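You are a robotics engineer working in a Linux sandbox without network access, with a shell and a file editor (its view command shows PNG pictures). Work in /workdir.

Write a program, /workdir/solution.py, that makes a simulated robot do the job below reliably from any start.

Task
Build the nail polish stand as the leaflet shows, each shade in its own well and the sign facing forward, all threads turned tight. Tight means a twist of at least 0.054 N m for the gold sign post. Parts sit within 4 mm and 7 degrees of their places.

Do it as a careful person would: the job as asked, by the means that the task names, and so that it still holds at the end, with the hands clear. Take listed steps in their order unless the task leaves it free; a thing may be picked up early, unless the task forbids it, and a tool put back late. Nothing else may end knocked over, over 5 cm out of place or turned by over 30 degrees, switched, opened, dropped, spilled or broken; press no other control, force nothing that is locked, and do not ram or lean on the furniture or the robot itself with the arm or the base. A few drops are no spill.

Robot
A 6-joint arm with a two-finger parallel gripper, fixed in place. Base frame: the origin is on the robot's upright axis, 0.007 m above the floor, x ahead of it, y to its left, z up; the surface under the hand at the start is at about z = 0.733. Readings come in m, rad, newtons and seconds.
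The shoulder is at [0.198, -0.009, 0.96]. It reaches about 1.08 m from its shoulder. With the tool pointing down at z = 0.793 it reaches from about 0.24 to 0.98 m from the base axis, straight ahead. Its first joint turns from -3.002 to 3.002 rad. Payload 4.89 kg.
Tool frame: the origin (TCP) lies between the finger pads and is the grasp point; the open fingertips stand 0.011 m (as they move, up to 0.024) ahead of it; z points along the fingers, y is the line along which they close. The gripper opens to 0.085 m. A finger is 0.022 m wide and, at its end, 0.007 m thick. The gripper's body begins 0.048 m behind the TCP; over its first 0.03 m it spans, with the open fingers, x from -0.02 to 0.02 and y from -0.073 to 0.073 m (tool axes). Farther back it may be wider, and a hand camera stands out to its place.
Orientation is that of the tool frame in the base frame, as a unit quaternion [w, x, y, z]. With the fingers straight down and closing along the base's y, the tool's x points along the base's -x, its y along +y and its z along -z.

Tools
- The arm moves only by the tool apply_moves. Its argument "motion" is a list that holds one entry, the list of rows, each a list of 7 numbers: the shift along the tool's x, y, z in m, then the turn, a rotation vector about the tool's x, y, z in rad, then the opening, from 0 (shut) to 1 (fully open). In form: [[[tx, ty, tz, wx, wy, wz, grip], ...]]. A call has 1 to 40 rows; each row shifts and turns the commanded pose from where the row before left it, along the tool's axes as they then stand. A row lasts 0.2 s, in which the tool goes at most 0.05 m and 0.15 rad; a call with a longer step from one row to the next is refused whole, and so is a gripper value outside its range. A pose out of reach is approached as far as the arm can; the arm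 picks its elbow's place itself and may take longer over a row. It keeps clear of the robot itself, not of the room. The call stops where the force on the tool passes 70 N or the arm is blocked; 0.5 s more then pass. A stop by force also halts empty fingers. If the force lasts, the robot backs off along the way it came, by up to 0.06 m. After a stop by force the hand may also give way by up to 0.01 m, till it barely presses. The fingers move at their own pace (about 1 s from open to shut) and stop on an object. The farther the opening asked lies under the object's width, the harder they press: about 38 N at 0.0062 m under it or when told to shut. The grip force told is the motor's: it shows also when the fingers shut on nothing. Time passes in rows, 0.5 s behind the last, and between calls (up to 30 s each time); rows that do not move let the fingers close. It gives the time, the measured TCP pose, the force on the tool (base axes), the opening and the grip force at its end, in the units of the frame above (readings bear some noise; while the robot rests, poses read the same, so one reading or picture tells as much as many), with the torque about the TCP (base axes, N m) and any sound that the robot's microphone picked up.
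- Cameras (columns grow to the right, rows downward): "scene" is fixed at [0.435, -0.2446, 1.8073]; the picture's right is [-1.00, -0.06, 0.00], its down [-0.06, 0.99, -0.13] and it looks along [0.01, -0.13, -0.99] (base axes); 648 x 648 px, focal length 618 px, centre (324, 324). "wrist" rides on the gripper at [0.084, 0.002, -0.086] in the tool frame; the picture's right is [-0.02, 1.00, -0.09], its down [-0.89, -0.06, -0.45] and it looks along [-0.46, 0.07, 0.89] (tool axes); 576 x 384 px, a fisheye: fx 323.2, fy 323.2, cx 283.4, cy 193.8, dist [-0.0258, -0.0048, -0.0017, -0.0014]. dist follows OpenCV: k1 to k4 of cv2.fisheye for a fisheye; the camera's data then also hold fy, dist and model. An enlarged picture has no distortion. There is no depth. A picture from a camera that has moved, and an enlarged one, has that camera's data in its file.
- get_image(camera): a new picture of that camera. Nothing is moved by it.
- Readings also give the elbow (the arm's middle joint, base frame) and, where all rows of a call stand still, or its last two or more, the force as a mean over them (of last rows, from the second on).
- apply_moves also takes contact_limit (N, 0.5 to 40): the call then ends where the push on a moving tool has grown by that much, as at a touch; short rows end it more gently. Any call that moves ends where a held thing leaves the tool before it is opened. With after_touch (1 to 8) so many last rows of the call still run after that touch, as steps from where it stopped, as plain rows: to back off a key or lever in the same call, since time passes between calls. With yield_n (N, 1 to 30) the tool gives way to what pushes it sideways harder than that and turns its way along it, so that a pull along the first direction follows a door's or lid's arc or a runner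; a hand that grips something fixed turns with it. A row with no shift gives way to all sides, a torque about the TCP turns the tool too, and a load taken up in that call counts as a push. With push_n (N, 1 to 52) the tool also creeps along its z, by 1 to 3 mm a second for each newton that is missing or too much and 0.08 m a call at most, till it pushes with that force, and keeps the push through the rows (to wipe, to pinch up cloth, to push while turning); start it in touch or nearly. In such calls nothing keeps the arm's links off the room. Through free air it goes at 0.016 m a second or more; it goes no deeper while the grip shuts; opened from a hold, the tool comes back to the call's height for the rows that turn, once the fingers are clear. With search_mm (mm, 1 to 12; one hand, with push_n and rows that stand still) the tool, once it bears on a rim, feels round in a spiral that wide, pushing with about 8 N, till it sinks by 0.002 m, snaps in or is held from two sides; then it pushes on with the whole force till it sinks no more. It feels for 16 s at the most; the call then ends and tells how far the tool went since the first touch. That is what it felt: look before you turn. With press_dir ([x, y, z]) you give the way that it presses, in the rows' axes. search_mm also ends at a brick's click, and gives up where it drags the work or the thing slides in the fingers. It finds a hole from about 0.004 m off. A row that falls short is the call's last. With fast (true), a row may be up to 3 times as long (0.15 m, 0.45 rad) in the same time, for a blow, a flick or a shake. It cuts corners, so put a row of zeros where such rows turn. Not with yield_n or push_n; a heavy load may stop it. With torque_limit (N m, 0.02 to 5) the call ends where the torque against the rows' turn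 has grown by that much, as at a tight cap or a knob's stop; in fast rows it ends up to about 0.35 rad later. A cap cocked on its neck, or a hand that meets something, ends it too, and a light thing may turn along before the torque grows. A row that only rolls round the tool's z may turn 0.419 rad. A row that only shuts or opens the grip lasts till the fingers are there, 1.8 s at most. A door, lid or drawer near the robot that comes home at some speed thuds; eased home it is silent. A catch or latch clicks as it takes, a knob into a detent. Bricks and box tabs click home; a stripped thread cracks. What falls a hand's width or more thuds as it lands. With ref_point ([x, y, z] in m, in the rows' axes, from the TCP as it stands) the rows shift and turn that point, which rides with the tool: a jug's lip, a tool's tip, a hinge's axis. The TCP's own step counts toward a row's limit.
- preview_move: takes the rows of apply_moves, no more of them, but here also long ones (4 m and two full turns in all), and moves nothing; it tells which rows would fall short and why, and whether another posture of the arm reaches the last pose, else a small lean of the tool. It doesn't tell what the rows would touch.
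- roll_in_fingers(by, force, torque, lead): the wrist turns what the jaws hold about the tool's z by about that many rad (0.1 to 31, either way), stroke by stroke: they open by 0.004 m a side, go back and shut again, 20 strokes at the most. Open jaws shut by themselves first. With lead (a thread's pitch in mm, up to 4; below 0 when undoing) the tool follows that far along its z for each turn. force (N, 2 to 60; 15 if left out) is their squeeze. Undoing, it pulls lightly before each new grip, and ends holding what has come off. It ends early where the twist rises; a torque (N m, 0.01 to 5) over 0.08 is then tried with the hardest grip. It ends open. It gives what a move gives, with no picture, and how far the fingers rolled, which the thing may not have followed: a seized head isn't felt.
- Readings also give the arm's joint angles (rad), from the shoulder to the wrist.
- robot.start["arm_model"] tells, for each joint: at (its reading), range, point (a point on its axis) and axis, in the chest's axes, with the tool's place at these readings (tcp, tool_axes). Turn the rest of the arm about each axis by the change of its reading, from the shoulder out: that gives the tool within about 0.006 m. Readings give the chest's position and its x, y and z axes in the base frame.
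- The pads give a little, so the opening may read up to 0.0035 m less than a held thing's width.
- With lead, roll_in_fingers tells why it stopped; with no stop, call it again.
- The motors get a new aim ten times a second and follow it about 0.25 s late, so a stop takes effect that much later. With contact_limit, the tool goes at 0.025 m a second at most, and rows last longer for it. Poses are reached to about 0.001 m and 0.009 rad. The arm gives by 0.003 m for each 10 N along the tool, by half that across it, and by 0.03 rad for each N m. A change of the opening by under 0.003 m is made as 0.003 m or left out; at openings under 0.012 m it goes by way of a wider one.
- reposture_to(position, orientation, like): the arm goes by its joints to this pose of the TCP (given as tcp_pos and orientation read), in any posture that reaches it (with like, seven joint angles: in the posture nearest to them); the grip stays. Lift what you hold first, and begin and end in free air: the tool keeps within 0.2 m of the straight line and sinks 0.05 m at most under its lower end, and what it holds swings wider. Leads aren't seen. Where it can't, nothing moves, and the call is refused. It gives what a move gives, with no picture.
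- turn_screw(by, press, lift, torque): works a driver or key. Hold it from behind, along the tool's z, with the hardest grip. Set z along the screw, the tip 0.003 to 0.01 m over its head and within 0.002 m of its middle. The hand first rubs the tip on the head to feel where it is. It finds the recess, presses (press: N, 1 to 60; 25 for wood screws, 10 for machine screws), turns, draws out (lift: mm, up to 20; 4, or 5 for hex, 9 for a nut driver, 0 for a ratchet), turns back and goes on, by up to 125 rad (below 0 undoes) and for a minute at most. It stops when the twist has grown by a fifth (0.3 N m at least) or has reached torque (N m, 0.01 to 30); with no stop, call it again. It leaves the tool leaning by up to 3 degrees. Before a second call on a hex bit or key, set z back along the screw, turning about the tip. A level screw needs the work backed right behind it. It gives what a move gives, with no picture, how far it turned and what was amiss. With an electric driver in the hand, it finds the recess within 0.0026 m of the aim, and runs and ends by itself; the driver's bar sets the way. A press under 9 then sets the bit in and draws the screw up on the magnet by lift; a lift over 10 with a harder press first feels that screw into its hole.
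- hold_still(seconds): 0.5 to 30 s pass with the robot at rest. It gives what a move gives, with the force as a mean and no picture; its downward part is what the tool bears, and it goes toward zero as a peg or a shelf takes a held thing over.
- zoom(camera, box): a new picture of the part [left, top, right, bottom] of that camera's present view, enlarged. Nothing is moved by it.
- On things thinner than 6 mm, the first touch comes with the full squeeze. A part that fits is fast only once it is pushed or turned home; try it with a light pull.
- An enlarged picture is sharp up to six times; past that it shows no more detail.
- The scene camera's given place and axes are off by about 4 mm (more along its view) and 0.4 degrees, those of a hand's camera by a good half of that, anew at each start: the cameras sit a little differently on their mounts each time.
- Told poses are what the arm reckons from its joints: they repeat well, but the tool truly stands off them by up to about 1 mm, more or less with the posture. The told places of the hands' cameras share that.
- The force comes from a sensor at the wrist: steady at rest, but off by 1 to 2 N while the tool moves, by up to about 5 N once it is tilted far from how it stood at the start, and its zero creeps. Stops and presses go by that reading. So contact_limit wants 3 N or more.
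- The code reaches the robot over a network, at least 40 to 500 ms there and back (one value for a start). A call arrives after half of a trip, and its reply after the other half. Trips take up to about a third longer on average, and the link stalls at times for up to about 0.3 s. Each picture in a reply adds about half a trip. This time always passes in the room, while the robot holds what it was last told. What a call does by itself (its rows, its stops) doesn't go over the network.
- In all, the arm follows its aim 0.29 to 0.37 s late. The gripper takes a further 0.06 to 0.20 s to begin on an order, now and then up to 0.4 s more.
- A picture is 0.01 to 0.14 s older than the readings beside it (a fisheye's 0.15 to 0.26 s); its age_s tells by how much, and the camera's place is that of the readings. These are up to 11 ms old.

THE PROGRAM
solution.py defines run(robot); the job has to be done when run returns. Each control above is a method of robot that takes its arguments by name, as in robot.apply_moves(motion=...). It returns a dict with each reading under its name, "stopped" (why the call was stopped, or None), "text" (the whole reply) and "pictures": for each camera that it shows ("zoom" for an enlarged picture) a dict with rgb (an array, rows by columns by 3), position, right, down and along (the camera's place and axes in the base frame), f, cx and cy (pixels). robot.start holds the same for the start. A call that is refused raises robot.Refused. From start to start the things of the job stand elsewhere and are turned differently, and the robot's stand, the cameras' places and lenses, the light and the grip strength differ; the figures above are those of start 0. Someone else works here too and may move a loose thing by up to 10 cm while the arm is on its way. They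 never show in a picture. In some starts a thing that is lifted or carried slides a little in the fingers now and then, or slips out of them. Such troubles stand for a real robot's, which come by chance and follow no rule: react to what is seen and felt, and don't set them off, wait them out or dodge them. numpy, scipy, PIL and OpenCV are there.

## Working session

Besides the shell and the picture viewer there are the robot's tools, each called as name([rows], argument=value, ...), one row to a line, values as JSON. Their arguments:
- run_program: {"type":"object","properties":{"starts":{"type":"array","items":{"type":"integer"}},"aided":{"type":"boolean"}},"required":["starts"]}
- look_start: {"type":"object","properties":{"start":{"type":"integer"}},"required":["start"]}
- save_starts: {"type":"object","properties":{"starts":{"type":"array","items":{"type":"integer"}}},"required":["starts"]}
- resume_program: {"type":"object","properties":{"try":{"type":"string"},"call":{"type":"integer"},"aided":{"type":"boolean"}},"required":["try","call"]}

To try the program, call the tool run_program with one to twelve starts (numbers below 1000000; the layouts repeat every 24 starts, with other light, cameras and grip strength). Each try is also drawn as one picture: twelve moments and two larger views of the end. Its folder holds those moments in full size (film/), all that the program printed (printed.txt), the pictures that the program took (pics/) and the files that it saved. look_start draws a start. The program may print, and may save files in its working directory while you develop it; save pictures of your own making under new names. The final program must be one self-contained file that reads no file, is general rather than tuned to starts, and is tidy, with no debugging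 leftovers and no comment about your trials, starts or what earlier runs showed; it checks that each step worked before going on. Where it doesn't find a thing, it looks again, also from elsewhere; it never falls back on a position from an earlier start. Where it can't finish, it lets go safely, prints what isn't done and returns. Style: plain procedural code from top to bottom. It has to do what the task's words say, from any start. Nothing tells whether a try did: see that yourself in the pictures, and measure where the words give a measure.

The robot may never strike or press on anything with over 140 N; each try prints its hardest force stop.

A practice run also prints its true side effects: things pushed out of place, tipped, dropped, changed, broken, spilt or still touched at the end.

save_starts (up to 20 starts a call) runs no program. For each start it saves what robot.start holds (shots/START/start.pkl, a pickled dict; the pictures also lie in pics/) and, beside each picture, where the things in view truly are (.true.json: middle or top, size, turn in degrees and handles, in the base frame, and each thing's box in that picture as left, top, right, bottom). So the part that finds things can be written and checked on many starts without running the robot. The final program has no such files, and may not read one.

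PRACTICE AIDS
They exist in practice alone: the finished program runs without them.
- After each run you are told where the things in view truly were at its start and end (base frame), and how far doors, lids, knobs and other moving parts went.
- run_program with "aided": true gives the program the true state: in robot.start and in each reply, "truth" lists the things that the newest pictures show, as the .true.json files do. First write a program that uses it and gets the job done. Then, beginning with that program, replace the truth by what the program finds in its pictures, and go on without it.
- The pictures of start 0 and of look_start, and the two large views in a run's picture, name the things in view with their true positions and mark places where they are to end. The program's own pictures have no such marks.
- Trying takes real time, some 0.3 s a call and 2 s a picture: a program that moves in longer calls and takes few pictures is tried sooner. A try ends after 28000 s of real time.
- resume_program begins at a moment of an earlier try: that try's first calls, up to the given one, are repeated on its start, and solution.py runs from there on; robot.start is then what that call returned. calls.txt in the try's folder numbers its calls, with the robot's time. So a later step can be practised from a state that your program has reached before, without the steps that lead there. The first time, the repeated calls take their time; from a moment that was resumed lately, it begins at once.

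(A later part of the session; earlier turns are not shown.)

```bash
cd /workdir && wc -l src/* && cat build.sh && cat exp/hook.py exp/e1.py exp/e2.py && cat lg sv.py
```

```text
   87 src/10_basics.py
  136 src/20_motion.py
   79 src/30_camera.py
  269 src/40_shapes.py
  144 src/45_fit.py
   44 src/50_find.py
  137 src/55_detect.py
   64 src/60_shades.py
   73 src/65_travel.py
   98 src/70_survey.py
   86 src/75_grasp.py
  154 src/80_handle.py
   67 src/90_build.py
 1438 total
#!/bin/bash
# build.sh [extra files]: lib.py = src without dev lines; solution.py = src + extras; no extras = final
cd /workdir; cat src/*.py | grep -v '# dev$' > lib.py
if [ $# = 0 ]; then cp lib.py solution.py; else cat src/*.py "$@" > solution.py; fi; python3 -m py_compile solution.py lib.py


# ---- dev only
import pickle, time, os, glob, traceback, copy
np.set_printoptions(suppress=True,linewidth=200,precision=4)
DEV=dict(n=0,nv=0,log=None)
def log(*a):
    if DEV['log'] is None: DEV['log']=open('log.txt','a')
    print('[%d %.0fs]'%(DEV['n'],ARM['reply']['time_s']),*a,file=DEV['log'],flush=True)
class Proxy:
    def __init__(s,r): s.r=r;s.start=r.start;s.Refused=r.Refused
    def __getattr__(s,k):
        f=getattr(s.r,k)
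        def g(**kw):
            DEV['n']+=1;r=f(**kw)
            if k not in('zoom','get_image','preview_move') and ((r['stopped'] and not ('contact_limit' in kw or 'torque_limit' in kw)) or 'sound' in r['text'] or 'hear' in r['text'] or 'reach' in r['text'] or k!='apply_moves' or 'search_mm' in kw):
                log(k,{a:b for a,b in kw.items() if a!='motion'},'|'.join(l for l in r['text'].split('\n') if not l.startswith(('time_s','tcp_pos','orient','joint','elbow','chest','grasp_f'))))
            return r
        return g
def pack(v):
    v=dict(v);v['rgb']=cv2.imencode('.jpg',v['rgb'].astype(np.uint8),[cv2.IMWRITE_JPEG_QUALITY,98,cv2.IMWRITE_JPEG_SAMPLING_FACTOR,cv2.IMWRITE_JPEG_SAMPLING_FACTOR_444])[1];return v
def state(): return ({k:v for k,v in ARM.items() if k!='robot'},{k:v for k,v in BENCH.items() if k not in('edges','solids')})
def save(tag):
    log('SAVE',tag);pickle.dump(state()+(dict(DEV,log=None),),open('state_%d.pkl'%DEV['n'],'wb'))
def restore(robot,path):
    a,b,d=pickle.load(open(path,'rb'));ARM.update(a);BENCH.update(b);DEV.update(d);ARM['robot']=robot;build_shapes(BENCH['scale']);note(robot.start)
_sw=shoot_window
def shoot_window(m,h):
    v=_sw(m,h);os.makedirs('views',exist_ok=True)
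    pickle.dump(dict(pack(v),parts=copy.deepcopy(BENCH.get('parts')),scale=BENCH['scale']),open('views/%d.pkl'%DEV['n'],'wb'));v['n']=DEV['n'];return v
def loc(p): return (carry(inverse(BENCH['plate']['pose']),p['pose'][:3,3])*1000).round(1)
def six(F): return np.r_[(F[:3,3]*1000).round(2),(turn_vector(F[:3,:3])*1000).round(1)]
def run(robot):
    robot=Proxy(robot);wake(robot);t=time.time()
    V=find_plate();log('plate',BENCH['plate']['match'],time.time()-t)
    BENCH['order']=read_leaflet();log(BENCH['order'])
    take_stock(V);log(time.time()-t,BENCH['scale'],six(ARM['lens']))
    for p in BENCH['parts'][2:]: log(p['name'],round(p['match'],2),loc(p),middle_of(p))
    save('stock')
def run(robot):
    robot=Proxy(robot);restore(robot,'/workdir/runs/012_start0/state_82.pkl')
    try:
        for k,step in enumerate(list_steps(BENCH['order'])):
            build_in(step);save('after %d'%k)
    except Exception: log(traceback.format_exc())
#!/bin/bash
cat $(ls -d /workdir/runs/*_start$1 /workdir/runs/*_start$1_* 2>/dev/null | sort | tail -1)/log.txt
# sv.py start_or_dir first last [cols size overlay]
from dev import *
import lib
a=sys.argv;d=a[1] if '/' in a[1] else last(a[1])
ns=sorted(int(os.path.basename(f)[:-4]) for f in glob.glob(d+'/views/*.pkl'))
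ns=[int(x) for x in a[2].split(',')] if ',' in a[2] else [n for n in ns if int(a[2])<=n<=int(a[3])]
ims=[]
for n in ns:
    v=getview(d,n);lib.build_shapes(v['scale']);ims.append(draw(v,[p for p in v['parts'] if p['kind']!='mat']) if len(a)>6 else bgr(v))
mont(ims,'tmp/a.png',int(a[4]) if len(a)>4 else 4,int(a[5]) if len(a)>5 else 400,ns)
```

```bash
cd /workdir && cat src/10_basics.py src/20_motion.py src/30_camera.py src/40_shapes.py
```

```text
"""Build the nail polish stand shown on the leaflet.

The hand camera is calibrated on the base plate, every part is found by fitting
its shape to pictures, and each one is then picked, measured in the fingers,
fitted by touch and checked. Poses are 4 x 4 matrices in the robot's base frame.
"""
from functools import lru_cache

import cv2
import numpy as np
from scipy import ndimage
from scipy.linalg import eigvalsh
from scipy.optimize import linear_sum_assignment
from scipy.spatial.transform import Rotation

MM = 0.001
UP = np.array([0.0, 0.0, 1.0])
JAW = 0.085
SURFACE = 0.733
TWIST = 0.1

# What the program knows of the robot and of the bench; filled in by run().
ARM = {}
BENCH = {}


# ------------------------------------------------------------------ geometry

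def turn(vector):
    return Rotation.from_rotvec(vector).as_matrix()


def turn_vector(matrix):
    return Rotation.from_matrix(matrix).as_rotvec()


def pose(position=(0, 0, 0), axes=np.eye(3)):
    result = np.eye(4)
    result[:3, :3] = axes
    result[:3, 3] = position
    return result


def level_pose(position, yaw):
    return pose(position, turn(UP * yaw))


def inverse(frame):
    return pose(-frame[:3, :3].T @ frame[:3, 3], frame[:3, :3].T)


def carry(frame, points):
    """Points given in a frame, expressed in that frame's parent."""
    return np.asarray(points, float) @ frame[:3, :3].T + frame[:3, 3]


def shifted(frame, shift):
    return pose(frame[:3, 3] + shift, frame[:3, :3])


def unit(vectors):
    vectors = np.asarray(vectors, float)
    return vectors / (np.linalg.norm(vectors, axis=-1, keepdims=True) + 1e-12)


def length(vector):
    return float(np.linalg.norm(vector))


def heading(vector):
    return float(np.arctan2(vector[1], vector[0]))


def wrap(angle):
    return (angle + np.pi) % (2 * np.pi) - np.pi


def swing(start, end):
    """Rotation vector of the shortest turn from one direction to another."""
    axis = np.cross(start, end)
    return unit(axis) * np.arctan2(length(axis), np.dot(start, end))


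def hand_axes(yaw, pitch=0.0):
    """Fingers down and the camera looking toward yaw; pitch lowers its gaze."""
    return turn(UP * yaw) @ np.diag([-1.0, 1.0, -1.0]) @ turn([0, pitch, 0])


# -------------------------------------------------------------------- motion

def note(reply):
    """Keep the newest readings."""
    w, x, y, z = reply["orientation"]
    ARM["reply"] = reply
    ARM["tool"] = pose(reply["tcp_pos"], Rotation.from_quat([x, y, z, w]).as_matrix())
    ARM["width"] = reply["grip_width"]
    return reply


def wake(robot):
    """Take the arm's dimensions and first readings."""
    model = robot.start["arm_model"]
    point, across = np.array(model["point"]), np.array(model["axis"][1])
    ARM.update(
        robot=robot,
        root=np.array(robot.start["chest position"]) + point[0],
        upper=length(np.cross(point[3] - point[1], across)),
        fore=length(np.cross(point[4] - point[3], across)),
        offset=float((point[6] - point[0]) @ across),
        wrist=abs((point[6] - point[5]) @ model["axis"][5]),
        hand=abs((model["tcp"] - point[5]) @ model["axis"][6]),
        fisheye=robot.start["pictures"]["wrist"], lens=np.eye(4), mounts=[], held=None)
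    note(robot.start)
    ARM.update(aim=ARM["tool"], trust=0, grip=min(1.0, ARM["width"] / JAW))
    learn_mount(ARM["fisheye"])


def posture(tool):
    """First and last joint angle, stretch of the arm and wrist places for a tool pose."""
    along = tool[:3, 2]
    wrist = tool[:3, 3] - ARM["hand"] * along
    radius = length((wrist - ARM["root"])[:2])
    waist = heading(wrist - ARM["root"]) - np.arcsin(min(1.0, ARM["offset"] / radius))
    across = np.array([-np.sin(waist), np.cos(waist), 0.0])
    back = unit(np.cross(across, along))
    knuckle = wrist + ARM["wrist"] * back
    forearm_end = knuckle - ARM["offset"] * across
    return dict(waist=waist, radius=radius, skew=abs(across @ along),
                roll=np.arctan2(tool[:3, 0] @ np.cross(along, back), tool[:3, 0] @ back),
                stretch=length(forearm_end - ARM["root"]) / (ARM["upper"] + ARM["fore"]),
                links=np.array([wrist, knuckle, forearm_end]))


def reachable(tool):
    """Whether the arm can take a pose with room to spare, clear of its own camera mast."""
    joints = posture(tool)
    mast = -1.89 if joints["radius"] > 0.47 else -1.83 if joints["links"][0, 2] < 1.35 else -1.45
    return (0.25 < joints["stretch"] < 0.985 and joints["radius"] > 0.27 and joints["waist"] > mast
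            and joints["skew"] < 0.9 and abs(joints["roll"]) < 2.98)


def drawn_in(tool):
    """A pose moved toward the robot as far as the arm's length demands."""
    inward = np.append(unit(ARM["root"][:2] - tool[:2, 3]), 0)
    for _ in range(100):
        if posture(tool)["stretch"] < 0.985:
            break
        tool = shifted(tool, 2 * MM * inward)
    return tool


def send(path, rest=3, **options):
    """Run the tool along poses, one row each, then let it rest for some rows."""
    rows, last = [], ARM["aim"]
    for frame in path:
        step = inverse(last) @ frame
        rows.append([*step[:3, 3], *turn_vector(step[:3, :3]), ARM["grip"]])
        last = frame
    rows += [[0, 0, 0, 0, 0, 0, ARM["grip"]]] * rest
    for first in range(0, len(rows), 40):
        batch = np.array(rows[first:first + 40], float).tolist()
        reply = note(ARM["robot"].apply_moves(motion=[batch], **options))
        if reply["stopped"]:
            break
    # The joints move in small steps, so the commanded pose is a running mean of readings.
    miss = inverse(last) @ ARM["tool"]
    astray = length(miss[:3, 3]) > 2.5 * MM or length(turn_vector(miss[:3, :3])) > 0.025
    ARM["trust"] = 1 if reply["stopped"] or astray else min(ARM["trust"] + 1, 4)
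    ARM["aim"] = last @ pose(miss[:3, 3] / ARM["trust"],
                             turn(turn_vector(miss[:3, :3]) / ARM["trust"]))
    return reply


def eased(rows):
    """Fractions of a move that starts and ends gently."""
    count = int(np.ceil(rows))
    if count < 2:
        return np.array([1.0])
    pace = np.array([0.35, 0.7] + [1.0] * (count - 2) + [0.7, 0.35])
    return np.cumsum(pace) / pace.sum()


def line(start, end, step=0.02, angle=0.12):
    shift = end[:3, 3] - start[:3, 3]
    spin = turn_vector(start[:3, :3].T @ end[:3, :3])
    return [pose(start[:3, 3] + share * shift, start[:3, :3] @ turn(share * spin))
            for share in eased(max(length(shift) / step, length(spin) / angle))]


def sweep(start, end):
    """Poses between two far ones, turning the way that the last joint allows."""
    leans, yaws, windings, wrists = [], [], [], []
    for frame in (start, end):
        lean = swing(-UP, frame[:3, 2])
        joints = posture(frame)
        leans.append(lean)
        yaws.append(heading(turn(-lean) @ -frame[:3, 0]))
        windings.append(joints["waist"] - joints["roll"])
        wrists.append((joints["links"][0] - ARM["root"])[:2])
    winding = windings[1] - windings[0]
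    spin = winding + wrap(yaws[1] - yaws[0] - winding)
    nearest = min(length(wrists[0]), length(wrists[1]), 0.36)
    path = []
    for share in eased(max(length(end[:3, 3] - start[:3, 3]) / 0.03,
                           (abs(spin) + length(leans[1] - leans[0])) / 0.14)):
        axes = turn(leans[0] + share * (leans[1] - leans[0])) @ hand_axes(yaws[0] + share * spin)
        wrist = wrists[0] + share * (wrists[1] - wrists[0])
        wrist = ARM["root"][:2] + unit(wrist) * max(nearest, length(wrist))
        height = start[2, 3] + share * (end[2, 3] - start[2, 3])
        frame = pose([*(wrist + ARM["hand"] * axes[:2, 2]), height], axes)
        path += line(path[-1] if path else start, drawn_in(frame), 0.045, 0.145)
    return path


def glide(target, step=0.02, rest=3, **options):
    """Move straight to a nearby pose."""
    return send(line(ARM["aim"], target, step), rest, **options)


def set_jaws(width, rest=4):
    ARM["grip"] = float(np.clip(width / JAW, 0, 1))
    return send([], rest)


# ------------------------------------------------------------------- cameras

def told_pose(picture):
    axes = np.column_stack([picture["right"], picture["down"], picture["along"]])
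    return pose(picture["position"], Rotation.from_matrix(axes).as_matrix())


def learn_mount(picture):
    """Average the hand camera's told place on the tool over all pictures."""
    ARM["mounts"].append(inverse(ARM["tool"]) @ told_pose(picture))
    mean = np.median(ARM["mounts"], axis=0)
    ARM["mount"] = pose(mean[:3, 3], Rotation.from_matrix(mean[:3, :3]).as_matrix())


def make_view(picture):
    """A picture with what is needed to project into it."""
    return dict(pose=told_pose(picture), f=picture["f"], rgb=np.asarray(picture["rgb"], np.float32),
                centre=np.array([picture["cx"], picture["cy"]]) - 0.5)


def project(view, points):
    """Pixels of base frame points, and whether they lie in the picture."""
    local = (np.asarray(points, float) - view["pose"][:3, 3]) @ view["pose"][:3, :3]
    pixels = view["f"] * local[..., :2] / np.maximum(local[..., 2:], 1e-3) + view["centre"]
    size = np.array(view["rgb"].shape[1::-1])
    return pixels, (local[..., 2] > 0.02) & np.all((pixels > 2) & (pixels < size - 3), axis=-1)


def sample(image, pixels):
    """Image values at pixels of any array shape."""
    flat = np.clip(pixels, -9, 9999).reshape(-1, 2).astype(np.float32)
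    padded = np.zeros((len(flat) // 1024 * 1024 + 1024, 2), np.float32)
    padded[:len(flat)] = flat
    values = cv2.remap(image, padded.reshape(-1, 1024, 2), None, cv2.INTER_LINEAR,
                       borderMode=cv2.BORDER_REPLICATE)
    return values.reshape(len(padded), -1)[:len(flat)].reshape(pixels.shape[:-1] + image.shape[2:])


def camera_on(tool):
    return tool @ ARM["mount"] @ ARM["lens"]


def shoot_window(middle, half):
    """Enlarged hand picture of a square window, given as tangents off the camera's axis."""
    lens = ARM["fisheye"]
    centre = np.array([lens["cx"], lens["cy"]])
    size = np.array(lens["rgb"].shape[1::-1])
    half = max(half, size[0] / lens["f"] / 12)
    ticks = np.linspace(-half, half, 9)
    grid = np.stack(np.meshgrid(ticks, ticks), axis=-1) + middle
    angle = np.arctan(np.linalg.norm(grid, axis=-1, keepdims=True))
    bent = angle * (1 + sum(k * angle ** (2 * i + 2) for i, k in enumerate(lens["dist"])))
    pixels = centre + lens["f"] * bent * unit(grid)
    low = np.clip([pixels[:, 0, 0].max(), pixels[0, :, 1].max()], 0, size - 30)
    high = np.clip([pixels[:, -1, 0].min(), pixels[-1, :, 1].min()], low + 30, size)
    box = [int(round(value)) for value in (*low, *high)]
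    picture = ARM["robot"].zoom(camera="wrist", box=box)["pictures"]["zoom"]
    learn_mount(picture)
    told = told_pose(picture)
    tool = told @ inverse(ARM["mount"])
    return dict(make_view(picture), told=told, pose=told @ ARM["lens"], tool=tool,
                hand=placed(gripper_solids(ARM["width"]), tool))


def shoot(points, margin=0.01):
    """Enlarged hand picture that holds these points."""
    local = carry(inverse(camera_on(ARM["tool"])), np.reshape(points, (-1, 3)))
    depth = np.maximum(local[:, 2:], 0.03)
    low = np.clip(((local[:, :2] - margin) / depth).min(axis=0), -1.2, 1.2)
    high = np.clip(((local[:, :2] + margin) / depth).max(axis=0), -1.2, 1.2)
    return shoot_window((low + high) / 2, (high - low).max() / 2)


def viewpoint(target, yaw, pitch, distance):
    """Tool pose that puts a point this far from the camera, a little above its axis."""
    camera = camera_on(pose(axes=hand_axes(yaw, pitch)))
    return pose(target - carry(camera, unit([0, -0.2, 1]) * distance), hand_axes(yaw, pitch))


# -------------------------------------------------------------------- shapes
# The kit's proportions in mm; its true size is measured on the base plate. All
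# frames have x to the right, y to the rear and z up, as the part is built in.

KIT = dict(
    mat_x=390.3, mat_y=165.0, mat_shift=-29.7, mat_h=12.7,
    plate_x=120.0, plate_y=84.6, plate_h=15.8, slot_x=98.1, slot_y=-10.4, slot_w=3.5, slot_l=50.7,
    stud_x=60.0, stud_y=73.1, stud_r=2.45, stud_h=11.1,
    post_r=6.95, post_h=156.2, pin_r=3.9, pin_h=177.0,
    side_w=2.85, tongue_l=49.9, tongue_h=12.1, step_l=46.0, step_h=32.0, first_h=23.7,
    tab_l=7.85, tab_h=16.0,
    rail_x=112.0, rail_y=19.9, rail_h=17.6, well_pitch=44.0, well_r=13.45, well_h=12.0, eye_w=3.75, eye_l=8.8,
    body_r=12.5, body_h=31.4, neck_h=39.7, cap_r=7.25, top_r=6.95, top_h=73.0,
    sign_x=94.8, sign_h=54.8, sign_back=-7.3, sign_front=-12.0, socket_r=7.8, socket_h=25.6,
    bore_r=4.4)


def slab_edges(outline, low, high, axes=(0, 1, 2), hole=False):
    """Edge samples (point, tangent, both face normals) of an extruded outline.

    The outline runs anticlockwise; of a hole only the upper rim is kept."""
    outline, rows = np.array(outline, float), []
    for before, start, end in zip(np.roll(outline, 1, 0), outline, np.roll(outline, -1, 0)):
        came, goes = unit(start - before), unit(end - start)
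        wall = np.array([goes[1], -goes[0], 0]) * (-1 if hole else 1)
        count = max(1, round(length(end - start) / 3.5))
        for share in (np.arange(count) + 0.5) / count:
            for height, face in [(high, UP)] if hole else [(high, UP), (low, -UP)]:
                rows.append([[*(start + share * (end - start)), height], [*goes, 0], wall, face])
        if not hole and came[0] * goes[1] - came[1] * goes[0] > 0:
            count = max(2, round((high - low) / 3.5))
            for share in (np.arange(count) + 0.75) / (count + 0.5):
                rows.append([[*start, low + share * (high - low)], UP, wall, [came[1], -came[0], 0]])
    return np.array(rows, float)[:, :, np.argsort(axes)]


def lathe_edges(profile, middle=(0, 0)):
    """Edge samples of a turned shape whose (radius, height) profile runs upward."""
    profile, rows = np.array(profile, float), []
    slopes = unit(np.diff(profile, axis=0))
    normals = slopes[:, ::-1] * [1, -1]

    def spun(pair, angle):
        return [pair[0] * np.cos(angle), pair[0] * np.sin(angle), pair[1]]

    for start, end, slope, normal in zip(profile, profile[1:], slopes, normals):
        count = round(abs(end[1] - start[1]) / 3.5) if normal[0] > 0 else 0
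        for share in (np.arange(count) + 0.5) / max(count, 1):
            for angle in np.arange(32) * np.pi / 16:
                rows.append([spun(start + share * (end - start), angle), spun(slope, angle),
                             spun(normal, angle - np.pi / 32), spun(normal, angle + np.pi / 32)])
    for ring, below, above in zip(profile[1:], normals, normals[1:]):
        for angle in np.linspace(0, 2 * np.pi, max(10, round(2.2 * ring[0])), endpoint=False):
            rows.append([spun(ring, angle), spun([1, 0], angle + np.pi / 2),
                         spun(below, angle), spun(above, angle)])
    rows = np.array(rows)
    rows[:, 0, :2] += middle
    return rows


def oblong(half_x, half_y, x=0.0, y=0.0):
    return np.array([[-1, -1], [1, -1], [1, 1], [-1, 1]]) * [half_x, half_y] + [x, y]


def block(half_x, half_y, low, high, x=0.0, y=0.0):
    """A solid box as middle, half sizes and a flag that it is not round."""
    return [x, y, (low + high) / 2, half_x, half_y, (high - low) / 2, 0]


def drum(radius, low, high, x=0.0, y=0.0):
    return [x, y, (low + high) / 2, radius, radius, (high - low) / 2, 1]


def mat_shape(k):
    """The mat in the frame of the plate on it, with its holders and the table under it."""
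    top, table = -k["plate_h"], -k["plate_h"] - k["mat_h"]
    solids = [block(k["mat_x"], k["mat_y"], table, top, 0, k["mat_shift"]), block(900, 600, table - 60, table)]
    solids += [block(46, 3.1, top, top + 8, 224.5, y + edge) for y in (49.5, 104.5) for edge in (-6.9, 6.9)]
    solids += [drum(2.5, top, top + 12, x, y) for x, y in ((-311, 100.5), (-191, 100.5), (349.5, 104.5), (349.5, 49.5))]
    return [slab_edges(oblong(k["mat_x"], k["mat_y"], 0, k["mat_shift"]), table, top)], solids


def plate_shape(k):
    edges = [slab_edges(oblong(k["plate_x"], k["plate_y"]), -k["plate_h"], 0)]
    solids = [block(k["plate_x"], k["plate_y"], -k["plate_h"], 0)]
    radius, height = k["stud_r"], k["stud_h"]
    for end in (-1, 1):
        slot = oblong(k["slot_w"], k["slot_l"], end * k["slot_x"], k["slot_y"])
        stud = (end * k["stud_x"], k["stud_y"])
        edges += [slab_edges(slot, 0, 0, hole=True),
                  lathe_edges([(radius, 0), (radius, height - 0.6), (radius - 0.6, height),
                               (0, height)], stud)]
        solids.append(drum(radius, 0, height, *stud))
    return edges, solids


def post_shape(k):
    profile = [(0, 0), (k["post_r"], 0), (k["post_r"], k["post_h"]), (k["pin_r"], k["post_h"])]
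    pin = [(k["pin_r"], k["post_h"]), (k["pin_r"], k["pin_h"] - 3), (k["pin_r"] - 1.5, k["pin_h"]),
           (0, k["pin_h"])]
    return ([lathe_edges(profile), lathe_edges(pin)],
            [drum(k["post_r"], 0, k["post_h"]), drum(k["pin_r"], k["post_h"], k["pin_h"] - 1)])


def side_shape(k):
    half, foot = k["step_l"] / 2, k["tongue_h"]
    outline = [(-3 * half, foot), (-k["tongue_l"], foot), (-k["tongue_l"], 0), (k["tongue_l"], 0),
               (k["tongue_l"], foot), (3 * half, foot)]
    solids = [block(k["side_w"], k["tongue_l"], 0, foot + 2)]
    for row in (2, 1, 0):
        y, z = (row - 1) * k["step_l"], k["first_h"] + row * k["step_h"]
        outline += [(y + half, z), (y + k["tab_l"], z), (y + k["tab_l"], z + k["tab_h"]),
                    (y - k["tab_l"], z + k["tab_h"]), (y - k["tab_l"], z), (y - half, z)]
        solids += [block(k["side_w"], half, foot, z, 0, y),
                   block(k["side_w"], k["tab_l"], z - 2, z + k["tab_h"], 0, y)]
    return [slab_edges(outline, -k["side_w"], k["side_w"], axes=(1, 2, 0))], solids


def rail_shape(k):
    top, radius = k["rail_h"], k["well_r"]
    edges = [slab_edges(oblong(k["rail_x"], k["rail_y"]), 0, top)]
    edges += [slab_edges(oblong(k["eye_w"], k["eye_l"], end * k["slot_x"]), 0, top, hole=True)
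              for end in (-1, 1)]
    edges += [lathe_edges([(radius + 1, top), (radius, top), (radius, top - 1)],
                          ((column - 1.5) * k["well_pitch"], 0)) for column in range(4)]
    return edges, [block(k["rail_x"], k["rail_y"], 0, top)]


def bottle_shape(k):
    body, shoulder, neck = k["body_r"], k["body_h"], k["neck_h"]
    profile = [(0, 0), (body - 1.5, 0), (body, 1.8), (body, shoulder),
               (body - 1.6, 0.45 * shoulder + 0.55 * neck), (k["cap_r"], neck)]
    cap = [(k["cap_r"], neck), (k["top_r"], k["top_h"] - 1.3), (k["top_r"] - 1.2, k["top_h"]),
           (0, k["top_h"])]
    return ([lathe_edges(profile), lathe_edges(cap)],
            [drum(body, 1, shoulder + 1), drum(k["top_r"] + 0.3, shoulder, k["top_h"] - 0.6)])


def sign_shape(k):
    depth, y = (k["sign_back"] - k["sign_front"]) / 2, (k["sign_back"] + k["sign_front"]) / 2
    edges = [slab_edges(oblong(k["sign_x"], depth, 0, y), 0, k["sign_h"])]
    solids = [block(k["sign_x"], depth, 0, k["sign_h"], 0, y)]
    for x in (-k["stud_x"], k["stud_x"]):
        edges.append(lathe_edges([(0, 0), (k["socket_r"], 0), (k["socket_r"], k["socket_h"]),
                                  (k["bore_r"], k["socket_h"]), (k["bore_r"], 0)], (x, 0)))
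        solids.append(drum(k["socket_r"], 0, k["socket_h"], x))
    return edges, solids


def in_metres(solids, scale=1.0):
    return np.array(solids, float) * ([scale * MM] * 6 + [1])


def build_shapes(scale):
    """Edge samples and solids of every kind of part, at the kit's true size."""
    makers = dict(mat=mat_shape, plate=plate_shape, post=post_shape, side=side_shape, rail=rail_shape,
                  bottle=bottle_shape, sign=sign_shape)
    BENCH.update(scale=scale, edges={}, solids={})
    for kind, maker in makers.items():
        edges, solids = maker(KIT)
        BENCH["edges"][kind] = np.concatenate(edges) * np.array([scale * MM, 1, 1, 1])[:, None]
        BENCH["solids"][kind] = in_metres(solids, scale)


def size(name):
    return KIT[name] * BENCH["scale"] * MM


def fingertip(width):
    """How far the fingertips stand ahead of the TCP at this opening."""
    return np.sqrt(0.0575 ** 2 - (width / 2 - 0.0057) ** 2) - 0.033


def gripper_solids(width):
    """The gripper as boxes in the tool frame; the pads come first."""
    gap, tip = width / 2 / MM, fingertip(width) / MM
    elbow = 62 + 0.26 * gap
    solids = [block(11, 3.4, tip - 38, tip, 0, hand * (gap + 3.4)) for hand in (-1, 1)]
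    for hand in (-1, 1):
        solids += [block(7.5, 3.2, tip - 38, tip - 6, 0, hand * (gap + 9.8)),
                   block(14, 7, tip - 50, tip - 37, 0, hand * (gap + 8)),
                   block(14, 15, tip - 58, tip - 43, 0, hand * (gap + 17))]
        for share in (0.3, 0.65, 1.0):
            inner, outer = gap + 3 + share * (4 - gap), gap + 32 + share * (elbow - gap - 32)
            low = tip - 58 - 38 * share
            solids.append(block(19.5, (outer - inner) / 2, low - 8 * share, low + 14, 0,
                                hand * (outer + inner) / 2))
    solids += [block(14, 22, -90, -49), block(20, 43, -106, -72), drum(39, -240, -104)]
    return in_metres(solids)


@lru_cache(maxsize=None)
def hand_points(millimetres):
    """Points along the edges of the gripper and its camera at an opening, in the tool frame."""
    x, y, z = ARM["mount"][:3, 3] / MM
    extras = in_metres([block(12, 19, -124, -85, -43), block(20, 22, z - 36, z + 6, x, y),
                        block(18, 8, -130, -106, 55)])
    points = []
    for solid in np.concatenate([gripper_solids(millimetres * MM), extras]):
        spacing = 4 * MM + 0.07 * abs(solid[2])
        ticks = [np.linspace(-1, 1, 2 + int(2 * half / spacing)) for half in solid[3:6]]
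        lattice = np.stack(np.meshgrid(*ticks), axis=-1).reshape(-1, 3)
        lattice = lattice[(np.abs(lattice) == 1).sum(axis=1) > 1]
        if solid[6]:
            lattice[:, :2] = unit(lattice[:, :2])
        points.append(solid[:3] + lattice * solid[3:6])
    return np.concatenate(points)


def placed(solids, frame):
    """Solids as frames, half sizes and round flags in the frame's parent."""
    frames = np.repeat(frame[None], len(solids), axis=0)
    frames[:, :3, 3] = carry(frame, solids[:, :3])
    return frames, solids[:, 3:6], solids[:, 6] > 0


def body_of(part):
    return placed(BENCH["solids"][part["kind"]], part["pose"])


def outline_of(part):
    """Points all over a part's edges."""
    edges = BENCH["edges"][part["kind"]]
    return carry(part["pose"], edges[::len(edges) // 400 * 2 + 1, 0])


def middle_of(part):
    points = BENCH["edges"][part["kind"]][:, 0]
    return carry(part["pose"], (points.min(axis=0) + points.max(axis=0)) / 2)


def joined(tables):
    return tuple(np.concatenate(column) for column in zip(*tables))


def bodies(parts, but=None):
    """The solids of all these parts but one."""
    return joined([body_of(part) for part in parts if part is not but]) or None


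def within(body, points):
    """Points in the frame of each solid: an array of solids by points by 3."""
    return (points[None] - body[0][:, None, :3, 3]) @ body[0][:, :3, :3]


def distances(body, points):
    """Signed distance of each point to the nearest solid."""
    local = within(body, points)
    over = np.abs(local) - body[1][:, None]
    over[body[2], :, 0] = np.linalg.norm(local[body[2], :, :2], axis=-1) - body[1][body[2], :1]
    over[body[2], :, 1] = -1.0
    return (np.linalg.norm(np.maximum(over, 0), axis=-1) + np.minimum(over.max(axis=-1), 0)).min(axis=0)


def hidden(body, points, eye, swell):
    """Whether solids, grown by swell, lie between each point and the eye."""
    half = (body[1] + swell)[:, None]
    start = within(body, points)
    ray = within(body, eye[None]) - start + 1e-9
    one, other = (-half - start) / ray, (half - start) / ray
    enter, leave = np.minimum(one, other).max(axis=-1), np.maximum(one, other).min(axis=-1)
    square = (ray[..., :2] ** 2).sum(axis=-1)
    nearest = -(start[..., :2] * ray[..., :2]).sum(axis=-1) / square
    chord = nearest ** 2 - ((start[..., :2] ** 2).sum(axis=-1) - half[..., 0] ** 2) / square
    chord = np.where(body[2][:, None], np.sqrt(np.maximum(chord, 0)), np.inf)
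    enter, leave = np.maximum(enter, nearest - chord), np.minimum(leave, nearest + chord)
    return (np.maximum(enter, 0) < np.minimum(leave, 0.9)).any(axis=0)
```

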